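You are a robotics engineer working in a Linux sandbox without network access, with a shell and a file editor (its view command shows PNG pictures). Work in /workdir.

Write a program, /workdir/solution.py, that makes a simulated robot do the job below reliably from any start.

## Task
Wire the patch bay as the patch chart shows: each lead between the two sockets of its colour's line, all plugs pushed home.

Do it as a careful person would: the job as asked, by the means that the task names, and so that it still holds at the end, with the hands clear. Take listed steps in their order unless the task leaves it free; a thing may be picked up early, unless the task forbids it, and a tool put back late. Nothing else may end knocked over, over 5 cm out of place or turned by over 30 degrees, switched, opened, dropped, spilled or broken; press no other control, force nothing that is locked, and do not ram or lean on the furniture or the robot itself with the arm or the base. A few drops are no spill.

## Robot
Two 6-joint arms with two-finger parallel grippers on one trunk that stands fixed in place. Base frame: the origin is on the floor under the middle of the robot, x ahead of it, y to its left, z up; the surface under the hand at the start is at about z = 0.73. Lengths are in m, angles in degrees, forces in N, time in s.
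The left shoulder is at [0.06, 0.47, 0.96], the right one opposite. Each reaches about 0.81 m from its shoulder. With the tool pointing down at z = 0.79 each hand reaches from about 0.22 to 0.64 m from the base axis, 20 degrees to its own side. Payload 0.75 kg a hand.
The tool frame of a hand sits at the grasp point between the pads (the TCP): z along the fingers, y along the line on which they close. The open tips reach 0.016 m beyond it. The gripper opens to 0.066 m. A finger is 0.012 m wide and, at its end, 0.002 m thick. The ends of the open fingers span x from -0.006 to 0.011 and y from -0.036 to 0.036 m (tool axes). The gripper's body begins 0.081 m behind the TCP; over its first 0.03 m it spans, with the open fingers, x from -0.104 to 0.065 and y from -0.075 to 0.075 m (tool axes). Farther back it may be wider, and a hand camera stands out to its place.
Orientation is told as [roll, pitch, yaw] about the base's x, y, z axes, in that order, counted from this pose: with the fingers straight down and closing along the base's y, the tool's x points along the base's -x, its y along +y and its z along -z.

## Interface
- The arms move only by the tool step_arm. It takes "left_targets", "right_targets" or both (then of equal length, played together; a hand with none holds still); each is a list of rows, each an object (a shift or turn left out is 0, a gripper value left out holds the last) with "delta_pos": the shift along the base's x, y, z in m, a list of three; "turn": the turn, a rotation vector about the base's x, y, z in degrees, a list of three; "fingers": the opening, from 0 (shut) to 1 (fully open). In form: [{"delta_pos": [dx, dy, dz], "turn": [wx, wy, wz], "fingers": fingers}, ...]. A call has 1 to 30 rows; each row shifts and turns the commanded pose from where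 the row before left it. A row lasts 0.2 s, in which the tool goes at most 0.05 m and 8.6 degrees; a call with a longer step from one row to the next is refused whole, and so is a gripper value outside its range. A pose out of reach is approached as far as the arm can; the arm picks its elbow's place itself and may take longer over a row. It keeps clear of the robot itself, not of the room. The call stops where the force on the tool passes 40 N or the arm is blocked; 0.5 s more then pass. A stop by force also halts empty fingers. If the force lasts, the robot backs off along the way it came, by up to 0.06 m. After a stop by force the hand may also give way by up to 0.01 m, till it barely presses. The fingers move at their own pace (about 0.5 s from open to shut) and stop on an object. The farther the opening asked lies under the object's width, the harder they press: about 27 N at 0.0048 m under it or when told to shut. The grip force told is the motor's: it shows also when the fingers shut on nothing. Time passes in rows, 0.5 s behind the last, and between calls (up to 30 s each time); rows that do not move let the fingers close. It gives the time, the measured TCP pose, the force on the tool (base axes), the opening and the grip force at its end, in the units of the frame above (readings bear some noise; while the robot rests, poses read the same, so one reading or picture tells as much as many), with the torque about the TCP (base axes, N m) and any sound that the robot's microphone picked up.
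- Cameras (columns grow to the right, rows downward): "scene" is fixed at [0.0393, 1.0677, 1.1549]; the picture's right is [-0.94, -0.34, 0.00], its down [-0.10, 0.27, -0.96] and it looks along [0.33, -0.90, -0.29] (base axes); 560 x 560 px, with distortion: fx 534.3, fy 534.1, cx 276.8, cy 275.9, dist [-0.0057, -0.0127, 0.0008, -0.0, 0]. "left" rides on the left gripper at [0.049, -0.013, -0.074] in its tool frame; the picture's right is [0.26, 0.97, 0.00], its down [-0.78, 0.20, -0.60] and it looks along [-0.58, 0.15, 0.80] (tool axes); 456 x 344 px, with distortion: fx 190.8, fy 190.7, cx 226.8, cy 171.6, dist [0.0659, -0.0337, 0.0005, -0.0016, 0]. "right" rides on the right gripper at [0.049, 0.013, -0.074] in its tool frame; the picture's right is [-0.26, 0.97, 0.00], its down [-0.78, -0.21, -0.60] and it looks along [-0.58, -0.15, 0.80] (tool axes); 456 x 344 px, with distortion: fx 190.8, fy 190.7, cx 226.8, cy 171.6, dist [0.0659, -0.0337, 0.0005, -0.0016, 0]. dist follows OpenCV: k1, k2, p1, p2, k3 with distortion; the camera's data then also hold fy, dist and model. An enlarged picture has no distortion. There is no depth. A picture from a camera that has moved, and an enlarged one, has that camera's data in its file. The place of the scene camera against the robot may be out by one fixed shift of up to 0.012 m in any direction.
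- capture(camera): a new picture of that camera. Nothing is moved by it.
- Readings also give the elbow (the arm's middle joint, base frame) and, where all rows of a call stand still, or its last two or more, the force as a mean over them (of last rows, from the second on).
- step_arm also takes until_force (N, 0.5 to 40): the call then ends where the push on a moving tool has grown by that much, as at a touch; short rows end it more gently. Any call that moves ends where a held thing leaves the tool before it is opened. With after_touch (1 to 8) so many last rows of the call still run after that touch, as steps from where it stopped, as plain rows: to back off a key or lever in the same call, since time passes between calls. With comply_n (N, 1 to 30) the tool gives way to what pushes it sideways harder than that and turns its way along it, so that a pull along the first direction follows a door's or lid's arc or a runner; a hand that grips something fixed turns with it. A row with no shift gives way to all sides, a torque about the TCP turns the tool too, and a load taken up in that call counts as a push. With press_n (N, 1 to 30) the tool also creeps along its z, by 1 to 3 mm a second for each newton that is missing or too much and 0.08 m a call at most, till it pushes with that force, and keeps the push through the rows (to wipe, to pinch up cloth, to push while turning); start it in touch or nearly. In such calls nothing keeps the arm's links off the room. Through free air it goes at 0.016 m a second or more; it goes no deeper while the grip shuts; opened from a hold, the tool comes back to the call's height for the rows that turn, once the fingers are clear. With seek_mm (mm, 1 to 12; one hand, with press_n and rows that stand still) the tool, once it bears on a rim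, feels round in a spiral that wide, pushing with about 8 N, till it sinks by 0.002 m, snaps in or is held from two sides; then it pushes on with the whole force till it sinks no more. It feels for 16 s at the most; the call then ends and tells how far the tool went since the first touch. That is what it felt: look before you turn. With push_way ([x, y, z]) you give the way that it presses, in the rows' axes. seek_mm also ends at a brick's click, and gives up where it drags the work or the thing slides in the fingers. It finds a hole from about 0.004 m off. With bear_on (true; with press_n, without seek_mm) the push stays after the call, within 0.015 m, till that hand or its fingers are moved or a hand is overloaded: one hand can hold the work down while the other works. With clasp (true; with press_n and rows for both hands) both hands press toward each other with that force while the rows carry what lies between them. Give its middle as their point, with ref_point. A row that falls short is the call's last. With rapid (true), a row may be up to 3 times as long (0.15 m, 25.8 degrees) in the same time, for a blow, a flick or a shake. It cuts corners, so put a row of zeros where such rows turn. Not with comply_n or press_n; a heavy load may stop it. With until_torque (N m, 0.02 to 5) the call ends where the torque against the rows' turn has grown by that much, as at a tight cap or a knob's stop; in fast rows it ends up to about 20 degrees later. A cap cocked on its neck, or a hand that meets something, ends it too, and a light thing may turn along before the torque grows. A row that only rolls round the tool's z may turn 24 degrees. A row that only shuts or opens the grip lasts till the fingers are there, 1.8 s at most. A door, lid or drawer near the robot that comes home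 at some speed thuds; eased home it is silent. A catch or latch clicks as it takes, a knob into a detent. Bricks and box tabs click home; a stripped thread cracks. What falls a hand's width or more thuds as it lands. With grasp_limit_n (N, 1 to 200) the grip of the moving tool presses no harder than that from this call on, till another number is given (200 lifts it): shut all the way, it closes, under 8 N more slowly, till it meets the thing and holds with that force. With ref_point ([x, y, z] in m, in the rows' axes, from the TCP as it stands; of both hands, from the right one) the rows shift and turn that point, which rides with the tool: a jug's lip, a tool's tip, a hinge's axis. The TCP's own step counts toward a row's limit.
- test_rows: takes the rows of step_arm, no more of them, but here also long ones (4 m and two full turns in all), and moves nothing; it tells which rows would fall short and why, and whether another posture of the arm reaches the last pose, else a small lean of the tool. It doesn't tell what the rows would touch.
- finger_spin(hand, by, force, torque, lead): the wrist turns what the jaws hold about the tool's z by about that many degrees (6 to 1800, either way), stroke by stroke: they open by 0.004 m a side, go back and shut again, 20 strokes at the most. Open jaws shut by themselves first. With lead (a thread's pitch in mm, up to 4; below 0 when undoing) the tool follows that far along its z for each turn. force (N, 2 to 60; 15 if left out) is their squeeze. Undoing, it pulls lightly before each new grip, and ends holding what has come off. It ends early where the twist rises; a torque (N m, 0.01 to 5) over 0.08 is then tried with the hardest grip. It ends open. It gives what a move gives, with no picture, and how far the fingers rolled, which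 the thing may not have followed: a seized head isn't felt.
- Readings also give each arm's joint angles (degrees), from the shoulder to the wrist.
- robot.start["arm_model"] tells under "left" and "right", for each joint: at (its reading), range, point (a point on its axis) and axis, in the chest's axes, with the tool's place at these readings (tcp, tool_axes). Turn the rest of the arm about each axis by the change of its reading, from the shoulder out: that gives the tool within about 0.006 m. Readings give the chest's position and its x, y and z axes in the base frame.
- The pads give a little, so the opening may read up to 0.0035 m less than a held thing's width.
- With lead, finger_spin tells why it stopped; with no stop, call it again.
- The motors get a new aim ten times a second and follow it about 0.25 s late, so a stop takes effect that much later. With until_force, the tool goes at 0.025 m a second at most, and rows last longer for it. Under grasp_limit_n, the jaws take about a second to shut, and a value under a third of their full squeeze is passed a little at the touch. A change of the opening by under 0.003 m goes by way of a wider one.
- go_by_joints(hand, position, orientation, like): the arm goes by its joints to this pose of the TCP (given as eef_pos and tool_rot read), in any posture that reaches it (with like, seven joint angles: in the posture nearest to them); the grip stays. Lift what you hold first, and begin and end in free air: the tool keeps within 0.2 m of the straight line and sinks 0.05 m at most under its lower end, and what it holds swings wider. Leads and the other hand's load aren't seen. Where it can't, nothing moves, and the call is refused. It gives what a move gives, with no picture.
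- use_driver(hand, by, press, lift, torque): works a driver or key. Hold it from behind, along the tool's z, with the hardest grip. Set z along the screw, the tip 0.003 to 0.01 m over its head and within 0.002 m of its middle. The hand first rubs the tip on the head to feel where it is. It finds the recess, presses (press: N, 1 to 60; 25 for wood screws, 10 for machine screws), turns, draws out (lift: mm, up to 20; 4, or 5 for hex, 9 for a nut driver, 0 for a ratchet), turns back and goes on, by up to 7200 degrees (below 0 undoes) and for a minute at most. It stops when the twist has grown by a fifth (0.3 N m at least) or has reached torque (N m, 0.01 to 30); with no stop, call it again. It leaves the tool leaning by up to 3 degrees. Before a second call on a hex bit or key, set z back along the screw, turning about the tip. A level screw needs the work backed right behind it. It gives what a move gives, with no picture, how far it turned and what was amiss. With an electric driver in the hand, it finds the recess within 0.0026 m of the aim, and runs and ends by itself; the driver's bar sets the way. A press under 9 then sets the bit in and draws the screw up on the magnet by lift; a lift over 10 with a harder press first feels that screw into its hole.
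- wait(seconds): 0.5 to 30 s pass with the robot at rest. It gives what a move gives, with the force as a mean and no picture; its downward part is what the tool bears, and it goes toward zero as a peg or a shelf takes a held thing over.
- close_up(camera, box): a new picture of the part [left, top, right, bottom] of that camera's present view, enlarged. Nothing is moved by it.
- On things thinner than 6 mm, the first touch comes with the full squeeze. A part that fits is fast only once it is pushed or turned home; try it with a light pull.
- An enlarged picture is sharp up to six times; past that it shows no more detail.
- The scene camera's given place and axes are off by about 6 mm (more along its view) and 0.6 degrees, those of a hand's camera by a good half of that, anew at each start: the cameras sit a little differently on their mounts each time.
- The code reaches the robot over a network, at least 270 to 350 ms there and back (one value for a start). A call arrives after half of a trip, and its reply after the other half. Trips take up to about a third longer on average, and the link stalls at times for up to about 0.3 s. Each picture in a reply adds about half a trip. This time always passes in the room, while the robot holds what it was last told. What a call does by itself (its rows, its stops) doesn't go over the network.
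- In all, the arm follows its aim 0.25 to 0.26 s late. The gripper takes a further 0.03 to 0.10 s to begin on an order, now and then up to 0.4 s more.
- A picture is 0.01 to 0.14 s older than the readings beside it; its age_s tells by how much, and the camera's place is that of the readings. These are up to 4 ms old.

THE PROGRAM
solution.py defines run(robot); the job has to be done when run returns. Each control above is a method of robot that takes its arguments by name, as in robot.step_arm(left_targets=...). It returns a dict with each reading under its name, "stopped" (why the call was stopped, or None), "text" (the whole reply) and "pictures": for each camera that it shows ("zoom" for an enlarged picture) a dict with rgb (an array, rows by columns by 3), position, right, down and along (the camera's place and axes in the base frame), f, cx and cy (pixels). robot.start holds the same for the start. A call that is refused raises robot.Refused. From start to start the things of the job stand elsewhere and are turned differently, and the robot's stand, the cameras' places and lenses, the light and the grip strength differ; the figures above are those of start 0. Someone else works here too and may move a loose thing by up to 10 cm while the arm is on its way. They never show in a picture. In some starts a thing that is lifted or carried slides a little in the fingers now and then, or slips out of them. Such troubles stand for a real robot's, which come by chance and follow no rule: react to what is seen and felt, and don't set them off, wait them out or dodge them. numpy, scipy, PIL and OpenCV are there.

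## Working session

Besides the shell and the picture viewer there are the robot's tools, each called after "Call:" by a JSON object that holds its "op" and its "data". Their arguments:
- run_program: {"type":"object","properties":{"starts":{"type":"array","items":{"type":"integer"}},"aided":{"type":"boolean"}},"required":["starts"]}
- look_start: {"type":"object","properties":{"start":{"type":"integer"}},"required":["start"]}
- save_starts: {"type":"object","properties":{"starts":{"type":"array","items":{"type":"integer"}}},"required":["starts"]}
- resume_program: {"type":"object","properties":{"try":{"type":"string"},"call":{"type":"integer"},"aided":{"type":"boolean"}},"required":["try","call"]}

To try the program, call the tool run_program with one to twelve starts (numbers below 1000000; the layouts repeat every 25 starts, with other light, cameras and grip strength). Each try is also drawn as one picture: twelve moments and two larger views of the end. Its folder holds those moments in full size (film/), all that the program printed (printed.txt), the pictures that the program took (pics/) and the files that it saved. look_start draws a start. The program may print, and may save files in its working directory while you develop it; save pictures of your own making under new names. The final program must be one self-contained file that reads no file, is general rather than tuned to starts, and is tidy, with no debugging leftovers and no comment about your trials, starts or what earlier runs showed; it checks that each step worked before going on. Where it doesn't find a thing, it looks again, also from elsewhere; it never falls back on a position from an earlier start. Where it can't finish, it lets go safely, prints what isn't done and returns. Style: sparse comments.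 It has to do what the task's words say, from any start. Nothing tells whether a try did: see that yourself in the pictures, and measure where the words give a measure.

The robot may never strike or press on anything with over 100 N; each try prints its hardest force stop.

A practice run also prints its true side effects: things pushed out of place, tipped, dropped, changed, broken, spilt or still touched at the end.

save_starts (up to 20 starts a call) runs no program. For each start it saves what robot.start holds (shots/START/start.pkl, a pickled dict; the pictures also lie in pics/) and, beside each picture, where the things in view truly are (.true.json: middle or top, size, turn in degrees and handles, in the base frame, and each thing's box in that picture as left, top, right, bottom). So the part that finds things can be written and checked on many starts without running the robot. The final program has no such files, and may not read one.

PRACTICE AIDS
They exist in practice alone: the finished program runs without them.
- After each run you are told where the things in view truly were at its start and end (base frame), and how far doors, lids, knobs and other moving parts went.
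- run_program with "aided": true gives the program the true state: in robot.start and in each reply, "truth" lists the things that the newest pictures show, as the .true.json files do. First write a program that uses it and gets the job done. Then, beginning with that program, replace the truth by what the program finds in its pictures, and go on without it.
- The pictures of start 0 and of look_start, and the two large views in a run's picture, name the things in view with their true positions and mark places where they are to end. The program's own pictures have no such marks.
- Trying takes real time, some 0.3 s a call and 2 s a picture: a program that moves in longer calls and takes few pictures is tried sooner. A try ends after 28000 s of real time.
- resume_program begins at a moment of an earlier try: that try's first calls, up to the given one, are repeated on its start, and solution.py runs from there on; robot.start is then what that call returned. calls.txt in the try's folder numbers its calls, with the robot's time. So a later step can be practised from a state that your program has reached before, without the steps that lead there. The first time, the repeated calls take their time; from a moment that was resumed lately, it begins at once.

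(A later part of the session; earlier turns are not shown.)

```bash
cd /workdir && cat src/i_job.py
```

```text
# ---------------------------------------------------------------- the hands

# Tilts of a held plug, and how far behind and below its middle the free end of its lead then hangs.
HANGS = [(0, 0.078, 0.31), (25, 0.058, 0.33), (45, 0.042, 0.342)]
# The way of a hand that lifts a lead by its bend: shares of the way to its plugs, and heights.
LIFTING = [(0, 0.02), (0.3, 0.1), (1, 0.2), (1.3, 0.29)]
# The way of a hand that lays a lead down by its bend: distances from the bend's place, and heights.
LAYING = [(0.17, 0.27), (0.17, 0.22), (0.15, 0.175), (0.09, 0.14), (0.04, 0.085), (0.01, 0.03)]
Grip = collections.namedtuple("Grip", "cost arm plug pitch roll direct")
Pinch = collections.namedtuple("Pinch", "cost arm run point yaw flip pitch")


def sighting(arm, R, target, distance):
    """The tool's pose, turned as R, that has the target in the free part of its camera's view."""
    return pose(R, target - R @ apply(arm.eye(), distance * np.array([0, -0.42, 0.91])))


def nominal_hold(colour, pitch=22):
    plug = Plug(colour, np.zeros(3), X, 1)
    return plug.moved(inv(grasp_pose(plug, pitch, 0)))


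def flanks(centre, axis, along, across):
    """Points on both sides of a plug or cable."""
    return laid_out(mirrored(lattice(np.arange(*along, 0.001), np.arange(*across, 0.001))), centre[None], axis[None])[0]


def footprints(plug, along, inner, outer):
    """Points of the table within the fingers' width, at these distances from a plug's axis."""
    return flanks(plug.centre - 0.003 * Z, plug.axis, (along - 0.006, along + 0.0091), (inner, outer))


def hindrance(table, plug, along, gape):
    """The cost of what the fingers would enclose with a plug, or land on beside it."""
    edge = gape / 2 + 0.0005
    enclosed, underfoot = (table.clutter(footprints(plug, along, *span), plug.colour)
                           for span in ((0.0075, edge), (edge, edge + 0.004)))
    return 150 * (edge - 0.0075) * enclosed + 0.35 * underfoot + 4 * abs(along + 0.003) - 6 * gape


class Hands:
    """Looking, gripping, carrying and plugging in."""

    def __init__(self, robot):
        self.rig = Rig(robot)
        self.arms = self.rig.arms
        self.bay = Bay(self.rig)
        self.room = Room(self.rig, self.bay)
        self.table, self.home, self.misses, self.chores = None, set(), [], collections.Counter()

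    def allowed(self, *chore, tries=3):
        """Counts a chore, which is given up after some tries."""
        self.chores[chore] += 1
        return self.chores[chore] <= tries

    def can(self, arm, T, opening=RELEASE, clearance=0.015, margin=3):
        return arm.sign * T[1, 3] > -0.12 and self.room.allows(arm, T, opening, clearance, margin)

    def flows(self, arm, poses):
        """Whether a hand that pinches a cable can go through these poses without swinging round."""
        last = None
        for T in poses:
            q = arm.solve(T)
            if not self.can(arm, T, PINCH, 0.008) or last is not None and np.abs(q - last).max() > 75 * DEG:
                return False
            last = q
        return True

    def make_way(self, arm, goals):
        other = self.arms[arm.sign > 0]
        if any(arm.sign * (T[1, 3] - other.tool[1, 3]) < 0.28 for T in goals):
            self.rest(other, 0.42 * other.sign)

    def travel(self, arm, *goals, fingers=None, step=0.035):
        self.make_way(arm, goals)
        way, q = [], arm.q
        for goal in goals:
            way += self.room.route(arm, q, goal, max(arm.opening, fingers or 0), arm.held)
            q = arm.solve(goal)
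        if arm.opening < 0.015 and fingers is None:
            arm.haul(*way, step=step)
        elif arm.move(*way, fingers=fingers, step=step)["stopped"]:
            raise Trouble(f"the {arm.side} hand was stopped on its way")

    def rest(self, arm, y=None):
        """Brings a hand to its lookout over the table."""
        x, middle, _ = self.room.middle
        T = pose(aimed(-15 * arm.sign), [x - 0.16, y or middle + 0.3 * arm.sign, 1.1])
        if np.linalg.norm(arm.tool[:3, 3] - T[:3, 3]) > 0.03:
            self.travel(arm, T, step=0.045)
        if arm.opening < 0.06:
            arm.grip(OPEN)

    def withdraw(self):
        for arm in sorted(self.arms, key=lambda arm: arm.sign * (arm.tool[1, 3] - self.bay.place[1])):
            self.rest(arm)

    def find_bay(self, arm):
        for yaw, pitch, y in ((0, 48, 0.05), (-12, 44, 0.05), (12, 50, 0.05), (0, 54, 0.0), (0, 40, 0.1),
                              (-20, 50, 0.15), (20, 45, 0.0)):
            arm.move(pose(aimed(yaw * arm.sign, pitch), [0.3, y * arm.sign, 0.92]), fingers=OPEN)
            note('find')
            if self.bay.recognise(self.rig.look(arm)):
                self.room.middle = np.r_[self.bay.place[:2], TABLE]
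                return
        raise Trouble("the patch bay was not found")

    def calibrate(self, arm):
        """Looks at the sockets in many postures, to learn how the arm's readings err."""
        s = arm.sign
        for yaw, pitch, roll, distance, y in ((0, 50, 0, 0.19, 0.03), (20, 45, 0, 0.18, 0.08), (0, 45, 22, 0.18, 0.09),
                                              (0, 68, 0, 0.18, 0.05), (0, 45, -25, 0.18, 0.03),
                                              (-35, 50, 0, 0.2, 0.0), (-55, 35, 0, 0.22, 0.03),
                                              (-20, 25, 0, 0.19, 0.05), (0, 22, -15, 0.19, 0.03)):
            T = sighting(arm, aimed(yaw * s, pitch, roll * s), apply(self.bay.pose, [0, y * s, 0]), distance)
            if self.room.allows(arm, T, OPEN, 0.02, 0):
                self.travel(arm, T)
                note('cal')
                self.bay.learn(self.rig.look(arm, apply(self.bay.pose, [[0, y * s + d, 0] for d in (-0.09, 0.09)])))
                self.room.middle[:2] = self.bay.place[:2]

    def study_chart(self, arm):
        for yaw, pitch, y in ((0, 66, 0.38), (0, 58, 0.38), (12, 66, 0.38), (-12, 62, 0.4), (0, 74, 0.34)):
            self.travel(arm, pose(aimed(yaw, pitch), [0.33, self.bay.place[1] + y, 0.98]))
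            note('chart')
            whole = self.rig.look(arm)
            for grid in find_grids(whole):
                corners = whole.pose[:3, 3] + whole.rays(grid) @ whole.pose[:3, :3].T
                found = read_chart(self.rig.look(arm, corners, 16))
                if found:
                    self.room.chart, lines = found
                    return lines
        raise Trouble("the patch chart could not be read")

    def get_bearings(self):
        """Finds the bay and reads the chart."""
        left, right = self.arms
        for arm in self.arms:
            arm.move(pose(aimed(0, 20), [0.3, 0.36 * arm.sign, 0.97]))
        self.find_bay(right)
        self.calibrate(right)
        self.rest(right, -0.42)
        self.find_bay(left)
        self.calibrate(left)
        return self.study_chart(left)

    def overlook(self):
        self.withdraw()
        views = []
        for arm, ys in itertools.product(self.arms, ((-0.06, 0.29), (0.21, 0.58))):
            region = lattice((-0.26, 0.17), np.multiply(ys, arm.sign), [0]) + self.room.middle
            note('over', place=self.bay.place, filled=dict(self.room.filled))
            views.append((self.rig.look(arm, region, 0), region))
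        self.room.edge = self.room.edge or Table(self.room, views).front_edge()
        self.table = Table(self.room, views)

    def search(self, near=None):
        """Adds views of the table from nearer and from other sides, one by one."""
        looks = [(arm, aimed(yaw * arm.sign, pitch), self.room.middle + [x, y * arm.sign, 0])
                 for arm in self.arms for yaw, pitch, x, y in (
                     (-15, 0, -0.12, 0.1), (-15, -10, -0.2, 0.1), (-70, 20, -0.12, 0.15), (-15, 25, -0.02, 0.15),
                     (-15, 15, 0.06, 0.28), (-15, 0, -0.12, 0.3), (-15, -10, -0.2, 0.35), (-15, 0, -0.1, 0.48))]
        if near is not None:
            looks = sorted(looks, key=lambda look: np.linalg.norm(look[2] - near))[:4]
        for arm, R, target in looks:
            T = sighting(arm, R, target, 0.28)
            if self.can(arm, T, OPEN, 0.02, 1):
                self.travel(arm, T)
                region = target + lattice((-0.12, 0.12), (-0.17, 0.17), [0])
                note('search')
                self.table = Table(self.room, self.table.views + [(self.rig.look(arm, region), region)])
                yield

    def way_in(self, arm, held, socket):
        """The cost and the roll of the best way for this hand to push the held plug home, or None."""
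        ways, mouth = [], self.bay.mouth(socket)
        for roll in (0, -10, 10, -20, 20):
            T = insertion_pose(held, mouth, roll, HOME * X)
            margin = arm.margin(T)
            if margin > 4 and self.room.clearance(T, RELEASE, plugs=False) > 0.001:
                ways.append((abs(roll) + 15 - min(margin, 15), roll))
                if margin > 15:
                    break
        return min(ways, default=None)

    def handy(self, plug, arms):
        """Whether one of these hands can grip the plug well, even if it lies a little askew."""
        askew = [Plug(plug.colour, plug.centre, rot(turn * DEG * Z) @ plug.axis, 1) for turn in (15, -15)]
        return any(all(any(self.can(arm, grasp_pose(p, 22, roll), GAPE, 0.015, 6) for roll in (0, -10, 10))
                       for p in askew) for arm in arms)

    def pinches(self, cable, runs, best):
        """Ways to pinch a cable at these distances from its plug, the best first."""
        found = []
        for run in runs:
            bit = cable.path[round(run / STRIDE) - 2:][:5]
            point, tangent = bit[2], heading(bit[4] - bit[0])
            cost = (60 * self.table.clutter(flanks(point, level(tangent), (-0.008, 0.009), (0.006, 0.014)))
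                    + 40 * (1 - self.table.shade(bit, cable.colour).mean()) + 800 * abs(run - best)
                    + 25 * sum(np.linalg.norm(point - miss) < 0.008 for miss in self.misses))
            for arm, flip, pitch in itertools.product(self.arms, (0, 180), (0, 15, -15, 30)):
                G = pinch_pose(point, tangent + flip, pitch)
                if point[0] > self.room.edge + 0.006 and all(self.can(arm, T, PINCH, 0.008) for T in (G, raised(G, 0.04))):
                    found.append(Pinch(cost + 0.3 * abs(pitch), arm, run, point, tangent + flip, flip, pitch))
        return sorted(found, key=lambda pinch: pinch.cost)

    def pinch_up(self, colour, pinch):
        """Pinches a cable and raises it a little; gives the pinch as it was made."""
        arm, yaw = pinch.arm, pinch.yaw
        deeper = 0.002 * min(sum(np.linalg.norm(pinch.point - miss) < 0.04 for miss in self.misses), 2)
        self.misses.append(pinch.point)
        self.travel(arm, raised(pinch_pose(pinch.point, yaw, pinch.pitch), 0.04), fingers=PINCH)
        note('cord', colour=colour, point=pinch.point, yaw=yaw)
        view = self.rig.look(arm, pinch.point + lattice((-0.03, 0.03), (-0.03, 0.03), [0]))
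        found = Table(self.room, [(view, None)]).cord(colour, pinch.point, yaw)
        if found is None:
            raise Trouble(f"the {colour} cable is not where it was")
        G = pinch_pose(np.r_[found[0][:2], TABLE - 0.002 - deeper], found[1], pinch.pitch)
        if not self.room.allows(arm, G, PINCH, 0.004, 0):
            raise Trouble(f"the {colour} cable cannot be pinched there")
        arm.move(raised(G, 0.02), G, step=0.01)
        log('pinch down', (arm.tool - G)[:3, 3] * 1000 @ G[:3, :3], arm.read('force'))
        if arm.read("force")[2] > 15:
            arm.send([{"delta_pos": [0, 0, 0.002]}])
        self.shut(arm)
        log('pinched', (arm.tool - G)[2, 3] * 1000, arm.opening)
        arm.move(raised(G, 0.02), step=0.01)
        log('pinch up', arm.opening)
        if not 0.0008 < arm.opening < 0.0055:
            raise Trouble(f"the fingers did not close well on the {colour} cable")
        self.misses.pop()
        arm.grip(0, CABLE_SQUEEZE)
        return pinch._replace(yaw=found[1])

    def lay(self, arm, way):
        """Takes a pinched cable along this way and lets go of it at the end."""
        self.make_way(arm, way)
        arm.haul(*way[:-1], step=0.022)
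        arm.move(way[-1], step=0.012)
        self.let_go(arm)

    def shut(self, arm):
        if arm.grip(0)["stopped"]:
            arm.move(raised(arm.tool, 0.002))
            arm.grip(0)

    def let_go(self, arm):
        log('let go', arm.opening, arm.read('finger_force'))
        arm.held = None
        arm.grip(RELEASE)
        arm.move(raised(arm.tool, 0.03), step=0.015)

    def approach(self, grip):
        """Looks at the plug from beside and from above; gives it as it lies, and the table round it."""
        arm, plug, views = grip.arm, grip.plug, []
        for offsets in (((0.07, 0.035), (0.07, -0.035), (0.04, 0.035), (0.04, -0.035)), ((0.045, 0),)):
            G = grasp_pose(plug, grip.pitch, grip.roll)
            poses = [shifted(raised(G, height), aside * G[:3, 1]) for height, aside in offsets]
            T = next((T for T in poses if self.room.allows(arm, T, GAPE, 0.012)), raised(G, 0.03))
            self.travel(arm, T, fingers=GAPE)
            note('hover', colour=plug.colour, plug=vars(plug))
            views.append(self.rig.look(arm, plug.at(np.array([-0.055, 0.065])), 25))
            near = Table(self.room, [(views[-1], plug.centre + [[-0.045], [0.045]])])
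            seen = min(near.plugs(plug.colour), key=lambda p: np.linalg.norm(p.centre - plug.centre), default=None)
            if seen is None or np.linalg.norm(seen.centre - plug.centre) > 0.025:
                # It may lie higher, along the line on which it was seen before.
                before = max(views[:-1] or [view for view, _ in self.table.views],
                             key=lambda view: plug_score(view, plug.colour, plug.centre[None], plug.axis[None]))
                seen = triangulate([views[-1], before], plug)
                log('higher', seen.centre - plug.centre, seen.score)
                if seen.score < 0.6:
                    raise Trouble(f"the {plug.colour} plug is not where it was")
            log('hover', (seen.centre - plug.centre) * 1000, round(heading(seen.axis) - heading(plug.axis), 1), round(seen.score, 2))
            plug = seen
        propped = triangulate(views, plug)
        log('triangulated', (propped.centre - plug.centre) * 1000, round(np.arcsin(propped.axis[2]) / DEG, 1), round(propped.score, 2))
        return propped if propped.centre[2] > TABLE + RADIUS + 0.008 else plug, near

    def pick(self, grip):
        arm, pitch, roll = grip.arm, grip.pitch, grip.roll
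        plug, near = self.approach(grip)
        along, gape = min(itertools.product((-0.003, -0.007, 0.001), (GAPE, RELEASE, PINCH)),
                          key=lambda option: hindrance(near, plug, *option))
        covered = near.clutter(flanks(plug.centre, plug.axis, (0.018, TIP), (0.006, 0.008))) > 0.1
        G = grasp_pose(plug, pitch, roll, along)
        log('finger room', round(hindrance(near, plug, along, gape), 2), along, gape, 'covered' * int(covered))
        if not self.room.allows(arm, G, gape, 0.001, 0):
            raise Trouble(f"the {plug.colour} plug cannot be gripped that way")
        arm.move(raised(G, 0.02), grasp_pose(plug, pitch, roll, along, gape), step=0.01, fingers=gape)
        if roll or arm.tool[2, 3] > G[2, 3] + 0.001:
            arm.move(G, fingers=PINCH)
        log('down', (arm.tool - G)[:3, 3] * 1000 @ G[:3, :3], (arm.tool - G)[2, 3] * 1000)
        self.shut(arm)
        log('shut', (arm.tool - G)[2, 3] * 1000, arm.opening)
        if not 0.008 < arm.opening < 0.0134:
            note('badgrip', colour=plug.colour), self.rig.look(arm, plug.at(np.array([-0.04, 0.05])), 25)
            raise Trouble(f"the fingers did not close well on the {plug.colour} plug")
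        arm.held = guess = plug.moved(inv(arm.tool))
        guess.centre[1], guess.axis = 0, unit(guess.axis * [1, 0, 1])
        # A pin that lies under a cable is drawn out backwards.
        way = [shifted(raised(G, up), -back * plug.axis) for up, back in ((0.007, 0), (0.008, 0.03), (0.03, 0.035))]
        if not covered or not all(self.room.allows(arm, T, RELEASE, 0.002, 0) for T in way):
            way = [raised(G, 0.03)]
        arm.move(*way, step=0.012)
        note('lifted', colour=plug.colour, held=vars(guess))
        view = self.rig.look(arm, apply(arm.tool, guess.at(np.array([-0.035, 0.055]))), 10)
        held = find_held(view, guess)
        log('lifted', round(held.score, 2), held.centre * 1000, round(pitch_of(held), 1), arm.opening, firm(held))
        if arm.opening < 0.008 or held.score < 0.5:
            arm.move(G, step=0.015)
            arm.held = None
            raise Trouble(f"the {plug.colour} plug is not in the fingers")
        away = find_snare(view, held.moved(view.tool))
        if away is not None and self.allowed(plug.colour, "snared", tries=2):
            T = shifted(G, 0.025 * away + 0.002 * Z)
            arm.move(*([raised(T, 0.02), T] if self.room.allows(arm, T, RELEASE, 0.002, 0) else [G]), step=0.012)
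            self.let_go(arm)
            raise Trouble(f"another cable was caught with the {plug.colour} plug")
        arm.held = held

    def carry(self, arm, goal):
        """Lifts the held plug over the other cables and brings it to the goal."""
        height = max(goal[2, 3] + 0.01, TABLE + min(0.11, 0.04 + np.linalg.norm((goal - arm.tool)[:2, 3])))
        way = [shifted(T, (height - T[2, 3]) * Z) for T in (arm.tool, goal)]
        self.travel(arm, *[T for T in way if self.can(arm, T)], goal, step=0.025)

    def over_middle(self, T):
        """This pose, shifted to where a lead that hangs from the hand is clear of the bay and the table's edge."""
        x = T[0, 3] - self.room.middle[0]
        return shifted(T, (np.clip(x, -0.13, -0.08) - x) * X)

    def survey(self, arm, socket, slide):
        """Looks at the panel round a socket to see how far the bay has slid; gives the empty sockets."""
        panel = apply(self.bay.mouth(socket), lattice([0], (-0.14, 0.14), (-0.02, 0.02)))
        note('panel', sock=socket)
        return self.bay.follow(self.rig.look(arm, panel), slide)

    def check_bay(self):
        """Looks whether the bay is still in its place."""
        self.withdraw()
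        arm = self.arms[int(self.bay.place[1] < 0)]
        self.travel(arm, sighting(arm, aimed(-10 * arm.sign, 38), self.room.middle + 0.05 * Z, 0.29))
        note('bay', place=self.bay.place, filled=dict(self.room.filled))
        view = self.rig.look(arm, self.room.middle + lattice((-0.08, 0.02), (-0.2, 0.2), (0.03, 0.09)))
        self.bay.follow(view, 0.005 if self.bay.relocate(view, self.room.filled) else 0.002)

    def check(self, arm, colour, socket, snapped):
        """Looks at a socket from above and notes whether a plug is in it and home; gives the depth of its tip."""
        empty = socket in self.survey(arm, socket, 0.002 if snapped else 0.006)
        mouth = self.bay.mouth(socket)
        note('after', colour=colour, sock=socket, place=self.bay.place)
        plug = find_seated(self.rig.look(arm, apply(mouth, [-0.06 * X, 0.02 * Z]), 20), colour, mouth)
        self.room.filled[socket] = colour
        self.home.discard(socket)
        if plug is None and empty:
            del self.room.filled[socket]
            raise Trouble(f"the {colour} plug is not in its socket")
        depth = plug.at(TIP)[0] if plug else HOME - 0.005 * (not snapped)
        if depth > HOME - 0.0025:
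            self.home.add(socket)
        return depth

    def drive(self, insertion, action):
        """Runs an insertion and lets go of the plug, or else draws it out again."""
        arm = insertion.arm
        try:
            action()
        except Trouble:
            log('drive', _tb.format_exc(limit=-1))
            arm.held = insertion.held
            if insertion.jammed or insertion.tip[0] < 10 or arm.opening < 0.004:
                self.room.filled.pop(insertion.socket, None)
                insertion.withdraw()
                self.survey(arm, insertion.socket, 0.008)
                raise
        self.let_go(arm)
        arm.move(shifted(raised(arm.tool, 0.03), -0.035 * self.bay.pose[:3, 0]), step=0.02, fingers=OPEN)

    def secure(self, arm, colour, socket, roll, snapped):
        """Checks that a plug is home; grips it again and pushes if it is not."""
        for attempt in range(3):
            depth = self.check(arm, colour, socket, snapped)
            if socket in self.home:
                return
            if attempt < 2:
                insertion = Insertion(arm, self.bay, nominal_hold(colour), socket, roll)
                T = insertion.pose(1000 * depth, 0, 0)
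                self.travel(arm, raised(T, 0.04), fingers=RELEASE)
                arm.move(T, step=0.008)
                self.shut(arm)
                self.drive(insertion, insertion.resume)
                snapped = insertion.snapped
        raise Trouble(f"the {colour} plug is not home")
```

```bash
cd /workdir && cat src/j_job.py
```

```text
# ---------------------------------------------------------------- the job

class Job(Hands):
    """Fills the lower row from the outside in, then the upper row in the reverse order.

    Meanwhile each lead's loose plug waits on the side of its upper socket, fanned out so that it lies free,
    and the leads that are not yet due lie out of the way.
    """

    STEPS, PATIENCE = 90, 9

    def __init__(self, robot):
        super().__init__(robot)
        self.lines, self.sides, self.spreads, self.order = {}, {}, {}, []
        self.laid, self.failed, self.hands_for = [], [], {}
        self.setbacks = collections.Counter()

    def plan(self, lines):
        self.lines = lines
        self.sides = {colour: int(np.sign(SOCKETS[upper, 1])) for colour, (_, upper) in lines.items()}
        depths = {colour: round(-self.sides[colour] * SOCKETS[lower, 1], 3) for colour, (lower, _) in lines.items()}
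        self.order = sorted(lines, key=lambda colour: (depths[colour], self.sides[colour]))
        self.spreads = dict.fromkeys(lines, 58)
        for side in (1, -1):
            outer = [colour for colour in self.order if self.sides[colour] == side and depths[colour] < 0]
            self.spreads.update(zip(outer, 52 + 12.5 * len(outer) * np.linspace(-1, 1, len(outer))))
        note('calibrated', errors=[a.errors for a in self.arms], place=self.bay.place, white=[a.white for a in self.arms], chart=self.room.chart, lines=self.lines)

    def seated(self, colour, socket):
        return Plug(colour, (HOME - TIP) * X, X, 1).moved(self.bay.mouth(socket))

    def anchor(self, colour):
        """The lead's plugged end, or None."""
        return next((self.seated(colour, socket) for socket in self.lines[colour] if socket in self.room.filled), None)

    def due(self, colour):
        return next(socket for socket in self.lines[colour] if socket not in self.room.filled)

    def berth(self, colour):
        """Where the lead's loose plug is to wait."""
        return mate_of(self.seated(colour, self.lines[colour][0]), self.sides[colour], self.spreads[colour])

    def hanging(self, arm, held):
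        """The tool's poses that hang the other plug over its berth and let its tip touch down, or None."""
        spot = self.berth(held.colour).at(TIP + 0.03)
        ahead = heading(self.seated(held.colour, self.lines[held.colour][0]).at(-0.07) - spot)
        for nearer, (tilt, droop, drop), turn in itertools.product((0, 0.03, 0.06), HANGS, range(0, 151, 30)):
            yaw = ahead + turn * self.sides[held.colour]
            centre = spot + nearer * level(ahead) + droop * level(yaw)
            poses = [carrying(held, centre + (drop + rise) * Z, yaw, tilt=tilt) for rise in (0.045, -0.015)]
            if all(self.can(arm, T) for T in poses):
                return poses
        return None

    def takers(self, colour):
        """The hands that can plug this lead into the socket that is due."""
        held, socket = nominal_hold(colour), self.due(colour)
        if socket not in self.hands_for:
            arms = [arm for arm in self.arms if self.way_in(arm, held, socket)]
            self.hands_for[socket] = [arm for arm in arms if self.anchor(colour) or self.hanging(arm, held)] or arms
        return self.hands_for[socket]

    def failures(self, plug):
        return [grip for grip in self.failed
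                if grip.plug.colour == plug.colour and np.linalg.norm(grip.plug.centre - plug.centre) < 0.02]

    def loose(self, colour):
        """The lead's loose plugs; looks again from elsewhere if need be."""
        anchor = self.anchor(colour)
        near = anchor and self.table.trace(anchor).path[-1]
        for _ in itertools.chain([None], self.search(near)):
            plugs = self.table.plugs(colour)[:3]
            log('plugs', colour, [(p.centre[:2] - self.bay.place[:2], round(heading(p.axis)), round(float(p.score), 2)) for p in plugs])
            if any(len(self.failures(plug)) < 2 for plug in plugs):
                break
        return plugs

    def cable(self, colour):
        cables = [cable for cable in map(self.table.trace, self.table.plugs(colour)[:2]) if cable.score > 0.4]
        return max(cables, key=lambda cable: cable.score, default=None)

    def topmost(self, cable):
        """The free lead that has to be lifted before this one; itself if none lies on it."""
        others = [self.cable(colour) for colour in self.order if colour != cable.colour and not self.anchor(colour)]
        for other in filter(None, others * 2):
            if other is not cable and self.table.lies_on(other, cable):
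                log('covered', cable.colour, 'by', other.colour)
                cable = other
        return cable

    def grips(self, plug):
        takers, failures = self.takers(plug.colour), self.failures(plug)
        crowding = 40 * self.table.clutter(footprints(plug, -0.003, 0.009, 0.0185), plug.colour) + 60 * (0.85 - plug.score)
        for arm, pitch in itertools.product(self.arms, (22, 15, 30, 0, -15)):
            way = arm in takers and pitch > 0 and self.way_in(arm, nominal_hold(None, pitch), self.due(plug.colour))
            for roll in (0, -10, 10, -20, 20, -30, 30):
                G = grasp_pose(plug, pitch, roll)
                if self.can(arm, G, GAPE, 0.004, 2) and self.can(arm, raised(G, 0.03), GAPE, 0.004, 1):
                    direct = bool(way) and abs(roll) < 25
                    cost = (crowding + 0.7 * abs(roll) + 0.5 * abs(pitch - 22) + max(12 - arm.margin(G), 0)
                            + 500 * max(0.025 - self.room.clearance(G, GAPE), 0) + (way[0] / 2 if direct else 60)
                            + sum(20 + 20 * (g.arm is arm and (g.pitch, g.roll) == (pitch, roll)) for g in failures))
                    yield Grip(cost, arm, plug, pitch, roll, direct)

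    def best_grip(self, plugs):
        return min((grip for plug in plugs for grip in self.grips(plug)), key=lambda grip: grip.cost, default=None)

    # ---- moving leads

    def moved(self, colour):
        self.failed = [grip for grip in self.failed if grip.plug.colour != colour]
        self.laid = [other for other in self.laid if other != colour] + [colour] * bool(self.anchor(colour))

    def is_ready(self, colour, bend, yaw):
        """Whether a lead laid down so can be gripped by the plug that turns it to its side."""
        centre = bend + SPAN * level(yaw) - 0.022 * self.sides[colour] * level(yaw + 90) + (RADIUS - CORD) * Z
        return self.handy(Plug(colour, centre, level(yaw), 1), self.takers(colour))

    def in_reach(self, arm, bend, yaw):
        return any(self.can(arm, pinch_pose(bend, yaw + turn, pitch), PINCH, 0.015, 8)
                   for turn in (90, -90) for pitch in (0, 15))

    def bend_pinches(self, cable):
        return self.pinches(cable, LENGTH / 2 + np.arange(-0.07, 0.071, 0.01), LENGTH / 2)

    def lifting(self, pinch, cable):
        """The poses that lift a pinched lead till it hangs free, or None."""
        slack = cable.path[[0, -1]].mean(0) - pinch.point
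        for lean in (0, 0.15, 0.3, 0.45, 0.6):
            up = Z + lean * pinch.arm.sign * Y
            way = [pinch_pose(pinch.point + share * slack + z * up, pinch.yaw, pinch.pitch) for share, z in LIFTING]
            way = [T for T in way[:-1] if self.can(pinch.arm, T, PINCH, 0.008)] + [self.over_middle(way[-1])]
            if abs(pinch.run - LENGTH / 2) < 0.035 and self.flows(pinch.arm, way):
                return way
        return None

    def laying(self, pinch, cable, bed):
        """The poses that bring a pinched lead to a bed, or None."""
        turn = wrapped(pinch.yaw - heading(cable.path[[0, -1]].mean(0) - cable.path[len(cable.path) // 2]))
        turn = np.sign(turn) * np.clip(abs(turn), 50, 130)
        if bed.move == "drag":
            stages = [(pinch.point, pinch.yaw - turn, 0.018)]
            stages += [(*dragged(cable, bed.bend, share), 0.018) for share in (0.25, 0.5, 0.75, 0.95)]
        else:
            trail = TRAIL * (bed.move == "trail")
            stages = [(bed.bend + (trail + distance) * level(bed.yaw), bed.yaw, z) for distance, z in LAYING]
            stages += [(bed.bend + 0.01 * level(bed.yaw), bed.yaw, 0.018)] * bool(trail)
        stages.append((bed.bend, bed.yaw, 0.006))
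        for pitch in [pinch.pitch] + [pinch.pitch + 15] * (bed.move == "trail" and pinch.pitch < 15):
            way = [pinch_pose(point + z * Z, yaw + turn, pitch) for point, yaw, z in stages]
            if bed.move != "drag":
                way.insert(0, self.over_middle(way[0]))
            if self.flows(pinch.arm, way[::-1]):
                return way
        return None

    def shift(self, cable, beds, penalty, least=400):
        """Moves a free lead by its bend to the best of these beds; tells whether there is a way."""
        beds, best, tried = sorted(beds, key=lambda bed: bed.cost), None, set()
        extra = functools.cache(lambda k: penalty(beds[k].bend, beds[k].yaw))
        for pinch in self.bend_pinches(cable):
            kind = pinch.arm, pinch.flip, pinch.pitch
            if kind in tried:
                continue
            tried.add(kind)
            up = self.lifting(pinch, cable)
            for k, bed in enumerate(beds):
                cost = pinch.cost + bed.cost
                if cost >= least:
                    break
                if (up or bed.move == "drag") and pinch.arm.sign * bed.bend[1] > -0.12 and cost + extra(k) < least:
                    down = self.laying(pinch, cable, bed)
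                    if down:
                        least, best = cost + extra(k), (pinch, bed, up, down)
        if best is None:
            log('TROUBLE', cable.colour, 'cannot be moved')
            return False
        pinch, bed, up, down = best
        log('=====', cable.colour, bed.move, 'to', pinch.arm.side, round(pinch.cost), pinch.flip, pinch.pitch, round(bed.cost), round(least - bed.cost - pinch.cost), np.array([bed.bend[0] - self.room.edge, bed.bend[1] - self.room.middle[1]]), round(bed.yaw))
        note('shift', colour=cable.colour, path=cable.path, bend=bed.bend, yaw=bed.yaw, move=bed.move)
        down = self.laying(self.pinch_up(cable.colour, pinch), cable, bed) or down
        if bed.move != "drag":
            self.travel(pinch.arm, *up[1:], *down[:2], step=0.025)
            self.rig.call("wait", seconds=1.5)
        self.lay(pinch.arm, down[1 if bed.move == "drag" else 2:])
        self.moved(cable.colour)
        return True

    def beds_aside(self, cable):
        return sum((self.table.beds(cable, move, True) for move in ("drag", "trail", "lift")), [])

    def store(self, cable, least=400):
        """Moves a lead to a lane. One that is due late has to wait on its own side, and is passed over if need be."""
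        colour, side = cable.colour, self.sides[cable.colour]
        late, keeper = self.order.index(colour) > 2, self.arms[side < 0]
        near = [pinch for pinch in self.bend_pinches(cable) if pinch.arm is keeper and pinch.cost < 25]
        if late and len(self.laid) < 2 and not near and side * cable.path[:, 1].mean() < 0.05 and self.allowed(colour, "pass"):
            if self.shift(cable, self.table.beds(cable, "lift", False), lambda *bed: 1000 * (not self.in_reach(keeper, *bed))):
                return True

        def penalty(bend, yaw):
            if late and side * (bend[1] - self.room.middle[1]) < 0:
                return 80
            return 15 * (late and not self.is_ready(colour, bend, yaw))

        return self.shift(cable, self.beds_aside(cable), penalty, least)

    def lay_ready(self, cable):
        beds = self.beds_aside(cable) + self.table.beds(cable, "lift", False)
        return self.shift(cable, beds, lambda bend, yaw: 150 * (not self.is_ready(cable.colour, bend, yaw)))

    def tug(self, colour):
        """Draws a plugged lead by its cable onto the open table."""
        anchor, side = self.anchor(colour), self.sides[colour]
        for pinch in self.pinches(self.table.trace(anchor), np.arange(0.13, 0.245, 0.01), 0.22)[:40]:
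            radius = min(0.68 * pinch.run, np.linalg.norm(pinch.point - anchor.at(TAIL)) + 0.03)
            for bearing, tangent in itertools.product((125, 145), (80, 110, 50, 140)):
                spot = np.r_[(anchor.at(TAIL) + radius * level(side * bearing))[:2], TABLE + 0.008]
                turn = wrapped(side * tangent + pinch.flip - pinch.yaw)
                way = [pinch_pose(pinch.point + share * (spot - pinch.point) + z * Z, pinch.yaw + share * turn, pinch.pitch)
                       for share, z in ((0, 0.02), (0.15, 0.06), (0.5, 0.07), (0.9, 0.06), (1, 0))]
                if self.flows(pinch.arm, way):
                    log('=====', colour, 'tug', pinch.arm.side, round(pinch.cost), pinch.run, pinch.flip, pinch.pitch, bearing, turn)
                    self.pinch_up(colour, pinch)
                    self.lay(pinch.arm, way[1:])
                    return self.moved(colour)
        raise Trouble(f"the {colour} lead is out of reach")

    def set_down(self, arm, takers):
        """Lays the held plug on bare table where its cable leaves it be and one of these hands can grip it well."""
        colour, now = arm.held.colour, arm.held.moved(arm.tool)
        x, y, yaws = lattice(np.arange(-0.19, -0.05, 0.01), np.arange(-0.45, 0.46, 0.01), np.arange(-180, 180, 15)).T
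        centres, axes = np.c_[x, y, 0 * x] + self.room.middle + RADIUS * Z, level(yaws)

        def off(plug):
            return np.linalg.norm(centres - plug.centre, axis=1) + 0.04 * np.linalg.norm(axes - plug.axis, axis=1)

        anchor = self.anchor(colour)
        costs = 100 * off(now) + 500 * np.maximum(self.room.edge + 0.04 - (centres - SPAN * axes)[:, 0], 0)
        if anchor:
            costs = 300 * np.min([off(mate_of(anchor, hand, spread)) + 0.04 * (hand != self.sides[colour])
                                  for hand in (1, -1) for spread in range(15, 91, 15)], 0)
            costs += (600 if self.pending()[0] == 0 else 100) * off(self.berth(colour))
            costs += 1000 * (np.linalg.norm(centres - 0.06 * axes - anchor.at(TAIL), axis=1) > 0.2)
        costs += 1000 * (arm.sign * centres[:, 1] < -0.12)
        costs += 1000 * np.all([taker.sign * centres[:, 1] < -0.08 for taker in takers], 0)
        near = np.argsort(costs)[:2500]
        centres, axes, costs = centres[near], axes[near], costs[near] + self.table.berths(colour, centres[near], axes[near])
        for k in np.argsort(costs)[:min(600, (costs < 1000).sum())]:
            spot = Plug(colour, centres[k], axes[k], 1)
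            poses = (setting_down(arm.held, spot, roll) for roll in (0, -10, 10))
            T = next((T for T in poses if self.can(arm, T) and self.can(arm, raised(T, 0.045), margin=1)), None)
            if T is not None and self.handy(spot, takers):
                log('set down', round(costs[k]), spot.centre - self.bay.place[:3], round(heading(spot.axis)))
                note('landing', mate=vars(spot))
                self.carry(arm, raised(T, 0.045))
                arm.move(T, step=0.012)
                self.let_go(arm)
                return self.moved(colour)
        raise Trouble(f"there is no room to lay the {colour} plug down")

    def plug_in(self, arm, roll):
        colour, socket = arm.held.colour, self.due(arm.held.colour)
        insertion = Insertion(arm, self.bay, arm.held, socket, roll)
        goal = insertion.pose(-30, 0, 35)
        hanging = not self.anchor(colour) and self.hanging(arm, arm.held)
        if hanging:
            note('landing', mate=vars(self.berth(colour)))
            now = arm.held.moved(arm.tool)
            lift = self.over_middle(carrying(arm.held, [*now.centre[:2], TABLE + 0.34], heading(now.axis)))
            self.travel(arm, *[lift] * bool(self.can(arm, lift)), hanging[0], step=0.03)
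            self.travel(arm, hanging[1], goal, step=0.025)
        else:
            self.carry(arm, goal)
        self.drive(insertion, insertion.run)
        try:
            self.secure(arm, colour, socket, roll, insertion.snapped)
        finally:
            self.moved(colour)
        self.setbacks[colour] = 0

    def take(self, grip, plug_in=True):
        """Picks up a loose plug and plugs it in, or else lays it where that can be done."""
        arm, colour = grip.arm, grip.plug.colour
        log('=====', colour, self.due(colour) if plug_in else 'fan', arm.side, round(grip.cost), grip.pitch, grip.roll)
        note('step', colour=colour, sock=self.due(colour), side=arm.side, plug=vars(grip.plug))
        self.failed.append(grip)
        self.pick(grip)
        way = plug_in and firm(arm.held) and self.way_in(arm, arm.held, self.due(colour))
        log('way', way)
        if way:
            self.plug_in(arm, way[1])
        else:
            self.setbacks[colour] += 0.5 * plug_in
            self.set_down(arm, self.takers(colour))

    # ---- deciding

    def start_lead(self, colour):
        """Plugs a free lead in by the plug that turns it to its side, or lays it ready for that."""
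        plugs = self.loose(colour)
        if not plugs:
            raise Trouble(f"the {colour} lead was not found")
        cable = self.cable(colour)
        top = cable and self.topmost(cable)
        if top is not cable and self.allowed(colour, top.colour, "uncover", tries=1) and self.store(top, 120):
            return
        sure = [plug for plug in plugs[:2] if plug.score > min(0.55, plugs[0].score - 0.1)]
        proper = [plug for plug in sure if self.table.trace(plug).hand == self.sides[colour]]
        grip = self.best_grip(proper)
        log('proper', len(proper), grip and (grip.arm.side, round(grip.cost), grip.direct))
        if not (grip and grip.direct and grip.cost < 50):
            self.chores[colour, "ready"] += 1
            if cable and self.chores[colour, "ready"] % 4 and self.lay_ready(cable):
                return
            grip = grip or self.best_grip(plugs)
        if grip is None:
            raise Trouble(f"the {colour} lead is out of reach")
        self.take(grip)

    def finish_lead(self, colour, plug_in=True):
        grip = self.best_grip(self.loose(colour))
        if grip and grip.cost < 110 and len(self.failures(grip.plug)) < 3:
            return self.take(grip, plug_in)
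        self.setbacks[colour] += 0.5
        try:
            self.tug(colour)
        finally:
            self.failed = [g for g in self.failed if g.plug.colour != colour]

    def astray(self, colour):
        """Whether a lead's loose plug lies far from its berth, or in the way of the next one."""
        offs = [plug.centre - self.berth(colour).centre for plug in self.table.plugs(colour)]
        log('berth', colour, [off[:2] * 1000 for off in offs])
        return not any(off[0] > -0.02 and np.linalg.norm(off) < 0.06 for off in offs)

    def in_the_way(self, cable):
        """How urgently a lead has to be moved: out of the work area, or where it lies across the lanes."""
        tips = cable.path[[0, -1]] + (TIP - TAIL) * unit(cable.path[[0, -1]] - cable.path[[2, -3]])
        x, y, _ = (cable.path - [self.room.edge, self.room.middle[1], 0]).T
        askew = not self.laid and ((x < LANES[2]) & (np.abs(y) > 0.33)).any() and np.abs(x[:, None] - LANES).max(0).min() > 0.055
        return max(self.room.work_area(np.r_[cable.path, tips]).max(), 0.04 * askew)

    def tidy(self, due, *later):
        """Does one thing that clears the way for the lower row; tells whether there was any."""
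        stage = len(self.laid)
        self.room.spare_side = 0 if stage else -self.sides[due]
        if later and stage and self.astray(self.laid[-1]) and self.allowed(self.laid[-1], "fan"):
            self.finish_lead(self.laid[-1], plug_in=False)
            return True
        waiting = [colour for colour in later if not self.anchor(colour)]
        if not all(map(self.cable, waiting)) and self.allowed("search", stage, tries=2):
            any(all(map(self.cable, waiting)) for _ in self.search())
        cables = filter(None, map(self.cable, waiting))
        for cable in sorted(filter(self.in_the_way, cables), key=lambda cable: -np.abs(cable.path[:, 1] - self.room.middle[1]).max()):
            top, tries = self.topmost(cable), 4 if self.in_the_way(cable) == 1 else 1
            if self.allowed(cable.colour, top.colour, stage, tries=tries) and self.store(top):
                return True
        return False

    def pending(self):
        """The row that is due, and its leads, the most pressing first."""
        for row, order in enumerate((self.order, self.laid[::-1])):
            leads = [colour for colour in order
                     if self.lines[colour][row] not in self.room.filled and self.setbacks[colour] < self.PATIENCE]
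            if leads:
                return row, sorted(leads, key=lambda colour: leads.index(colour) + 0.3 * self.setbacks[colour])
        return None, []

    def inspect(self, sockets):
        """Looks again at plugs that may have come loose."""
        self.rig.sounds.clear()
        for socket in sockets:
            colour = self.room.filled[socket]
            ways = {arm: self.way_in(arm, nominal_hold(colour), socket) for arm in self.arms}
            for arm in sorted(filter(ways.get, ways), key=ways.get)[:1]:
                with self.safely():
                    T = insertion_pose(nominal_hold(colour), self.bay.mouth(socket), ways[arm][1], -0.005 * X)
                    self.travel(arm, raised(T, 0.06), fingers=OPEN)
                    self.secure(arm, colour, socket, ways[arm][1], socket in self.home)

    @contextlib.contextmanager
    def safely(self, colour=None):
        """Counts a failed step against its lead and frees the hands."""
        try:
            yield
        except Exception:
            log('TROUBLE', _tb.format_exc(limit=-1).strip().split('\n')[-1])
            if 'Trouble' not in _tb.format_exc().strip().split('\n')[-1]: log(_tb.format_exc())  # dev
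            self.setbacks[colour] += 1
            for arm in self.arms:
                self.recover(arm)
            if self.lines:
                with contextlib.suppress(Trouble):
                    self.check_bay()

    def recover(self, arm):
        with contextlib.suppress(Trouble):
            if arm.held is not None and arm.opening > 0.008:
                self.set_down(arm, self.arms)
        with contextlib.suppress(Trouble):
            if 0.0008 < arm.opening < 0.015 and arm.tool[2, 3] > TABLE + 0.06:
                self.travel(arm, self.over_middle(shifted(arm.tool, (TABLE + 0.06 - arm.tool[2, 3]) * Z)), step=0.02)
        with contextlib.suppress(Trouble):
            if arm.opening < 0.015 or arm.tool[2, 3] < TABLE + 0.03:
                self.let_go(arm)
        arm.held = None

    def wire(self):
        for _ in range(self.STEPS):
            if "pop" in self.rig.sounds:
                self.inspect(sorted(self.room.filled))
            row, leads = self.pending()
            if not leads:
                break
            if _REC.t > LIMIT: break  # dev
            tidied = True
            with self.safely():
                self.overlook()
                tidied = row == 0 and self.tidy(*leads)
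            if not tidied:
                with self.safely(leads[0]):
                    (self.finish_lead if self.anchor(leads[0]) else self.start_lead)(leads[0])
        self.inspect(sorted(set(self.room.filled) - self.home))

    def report(self):
        """Takes the hands clear and prints what is not done."""
        if self.bay.place is not None:
            with self.safely():
                self.withdraw()
        undone = [f"{colour} to socket {socket % 8 + 1} of the {('lower', 'upper')[socket // 8]} row"
                  for colour, sockets in self.lines.items() for socket in sockets if socket not in self.home]
        if undone or not self.lines:
            print("Not done:", "; ".join(undone) or "the bay or its chart could not be made out")


def run(robot):
    job = Job(robot)
    for _ in range(2):
        if not job.lines:
            with job.safely():
                job.plan(job.get_bearings())
    job.wire()
    job.report()
```

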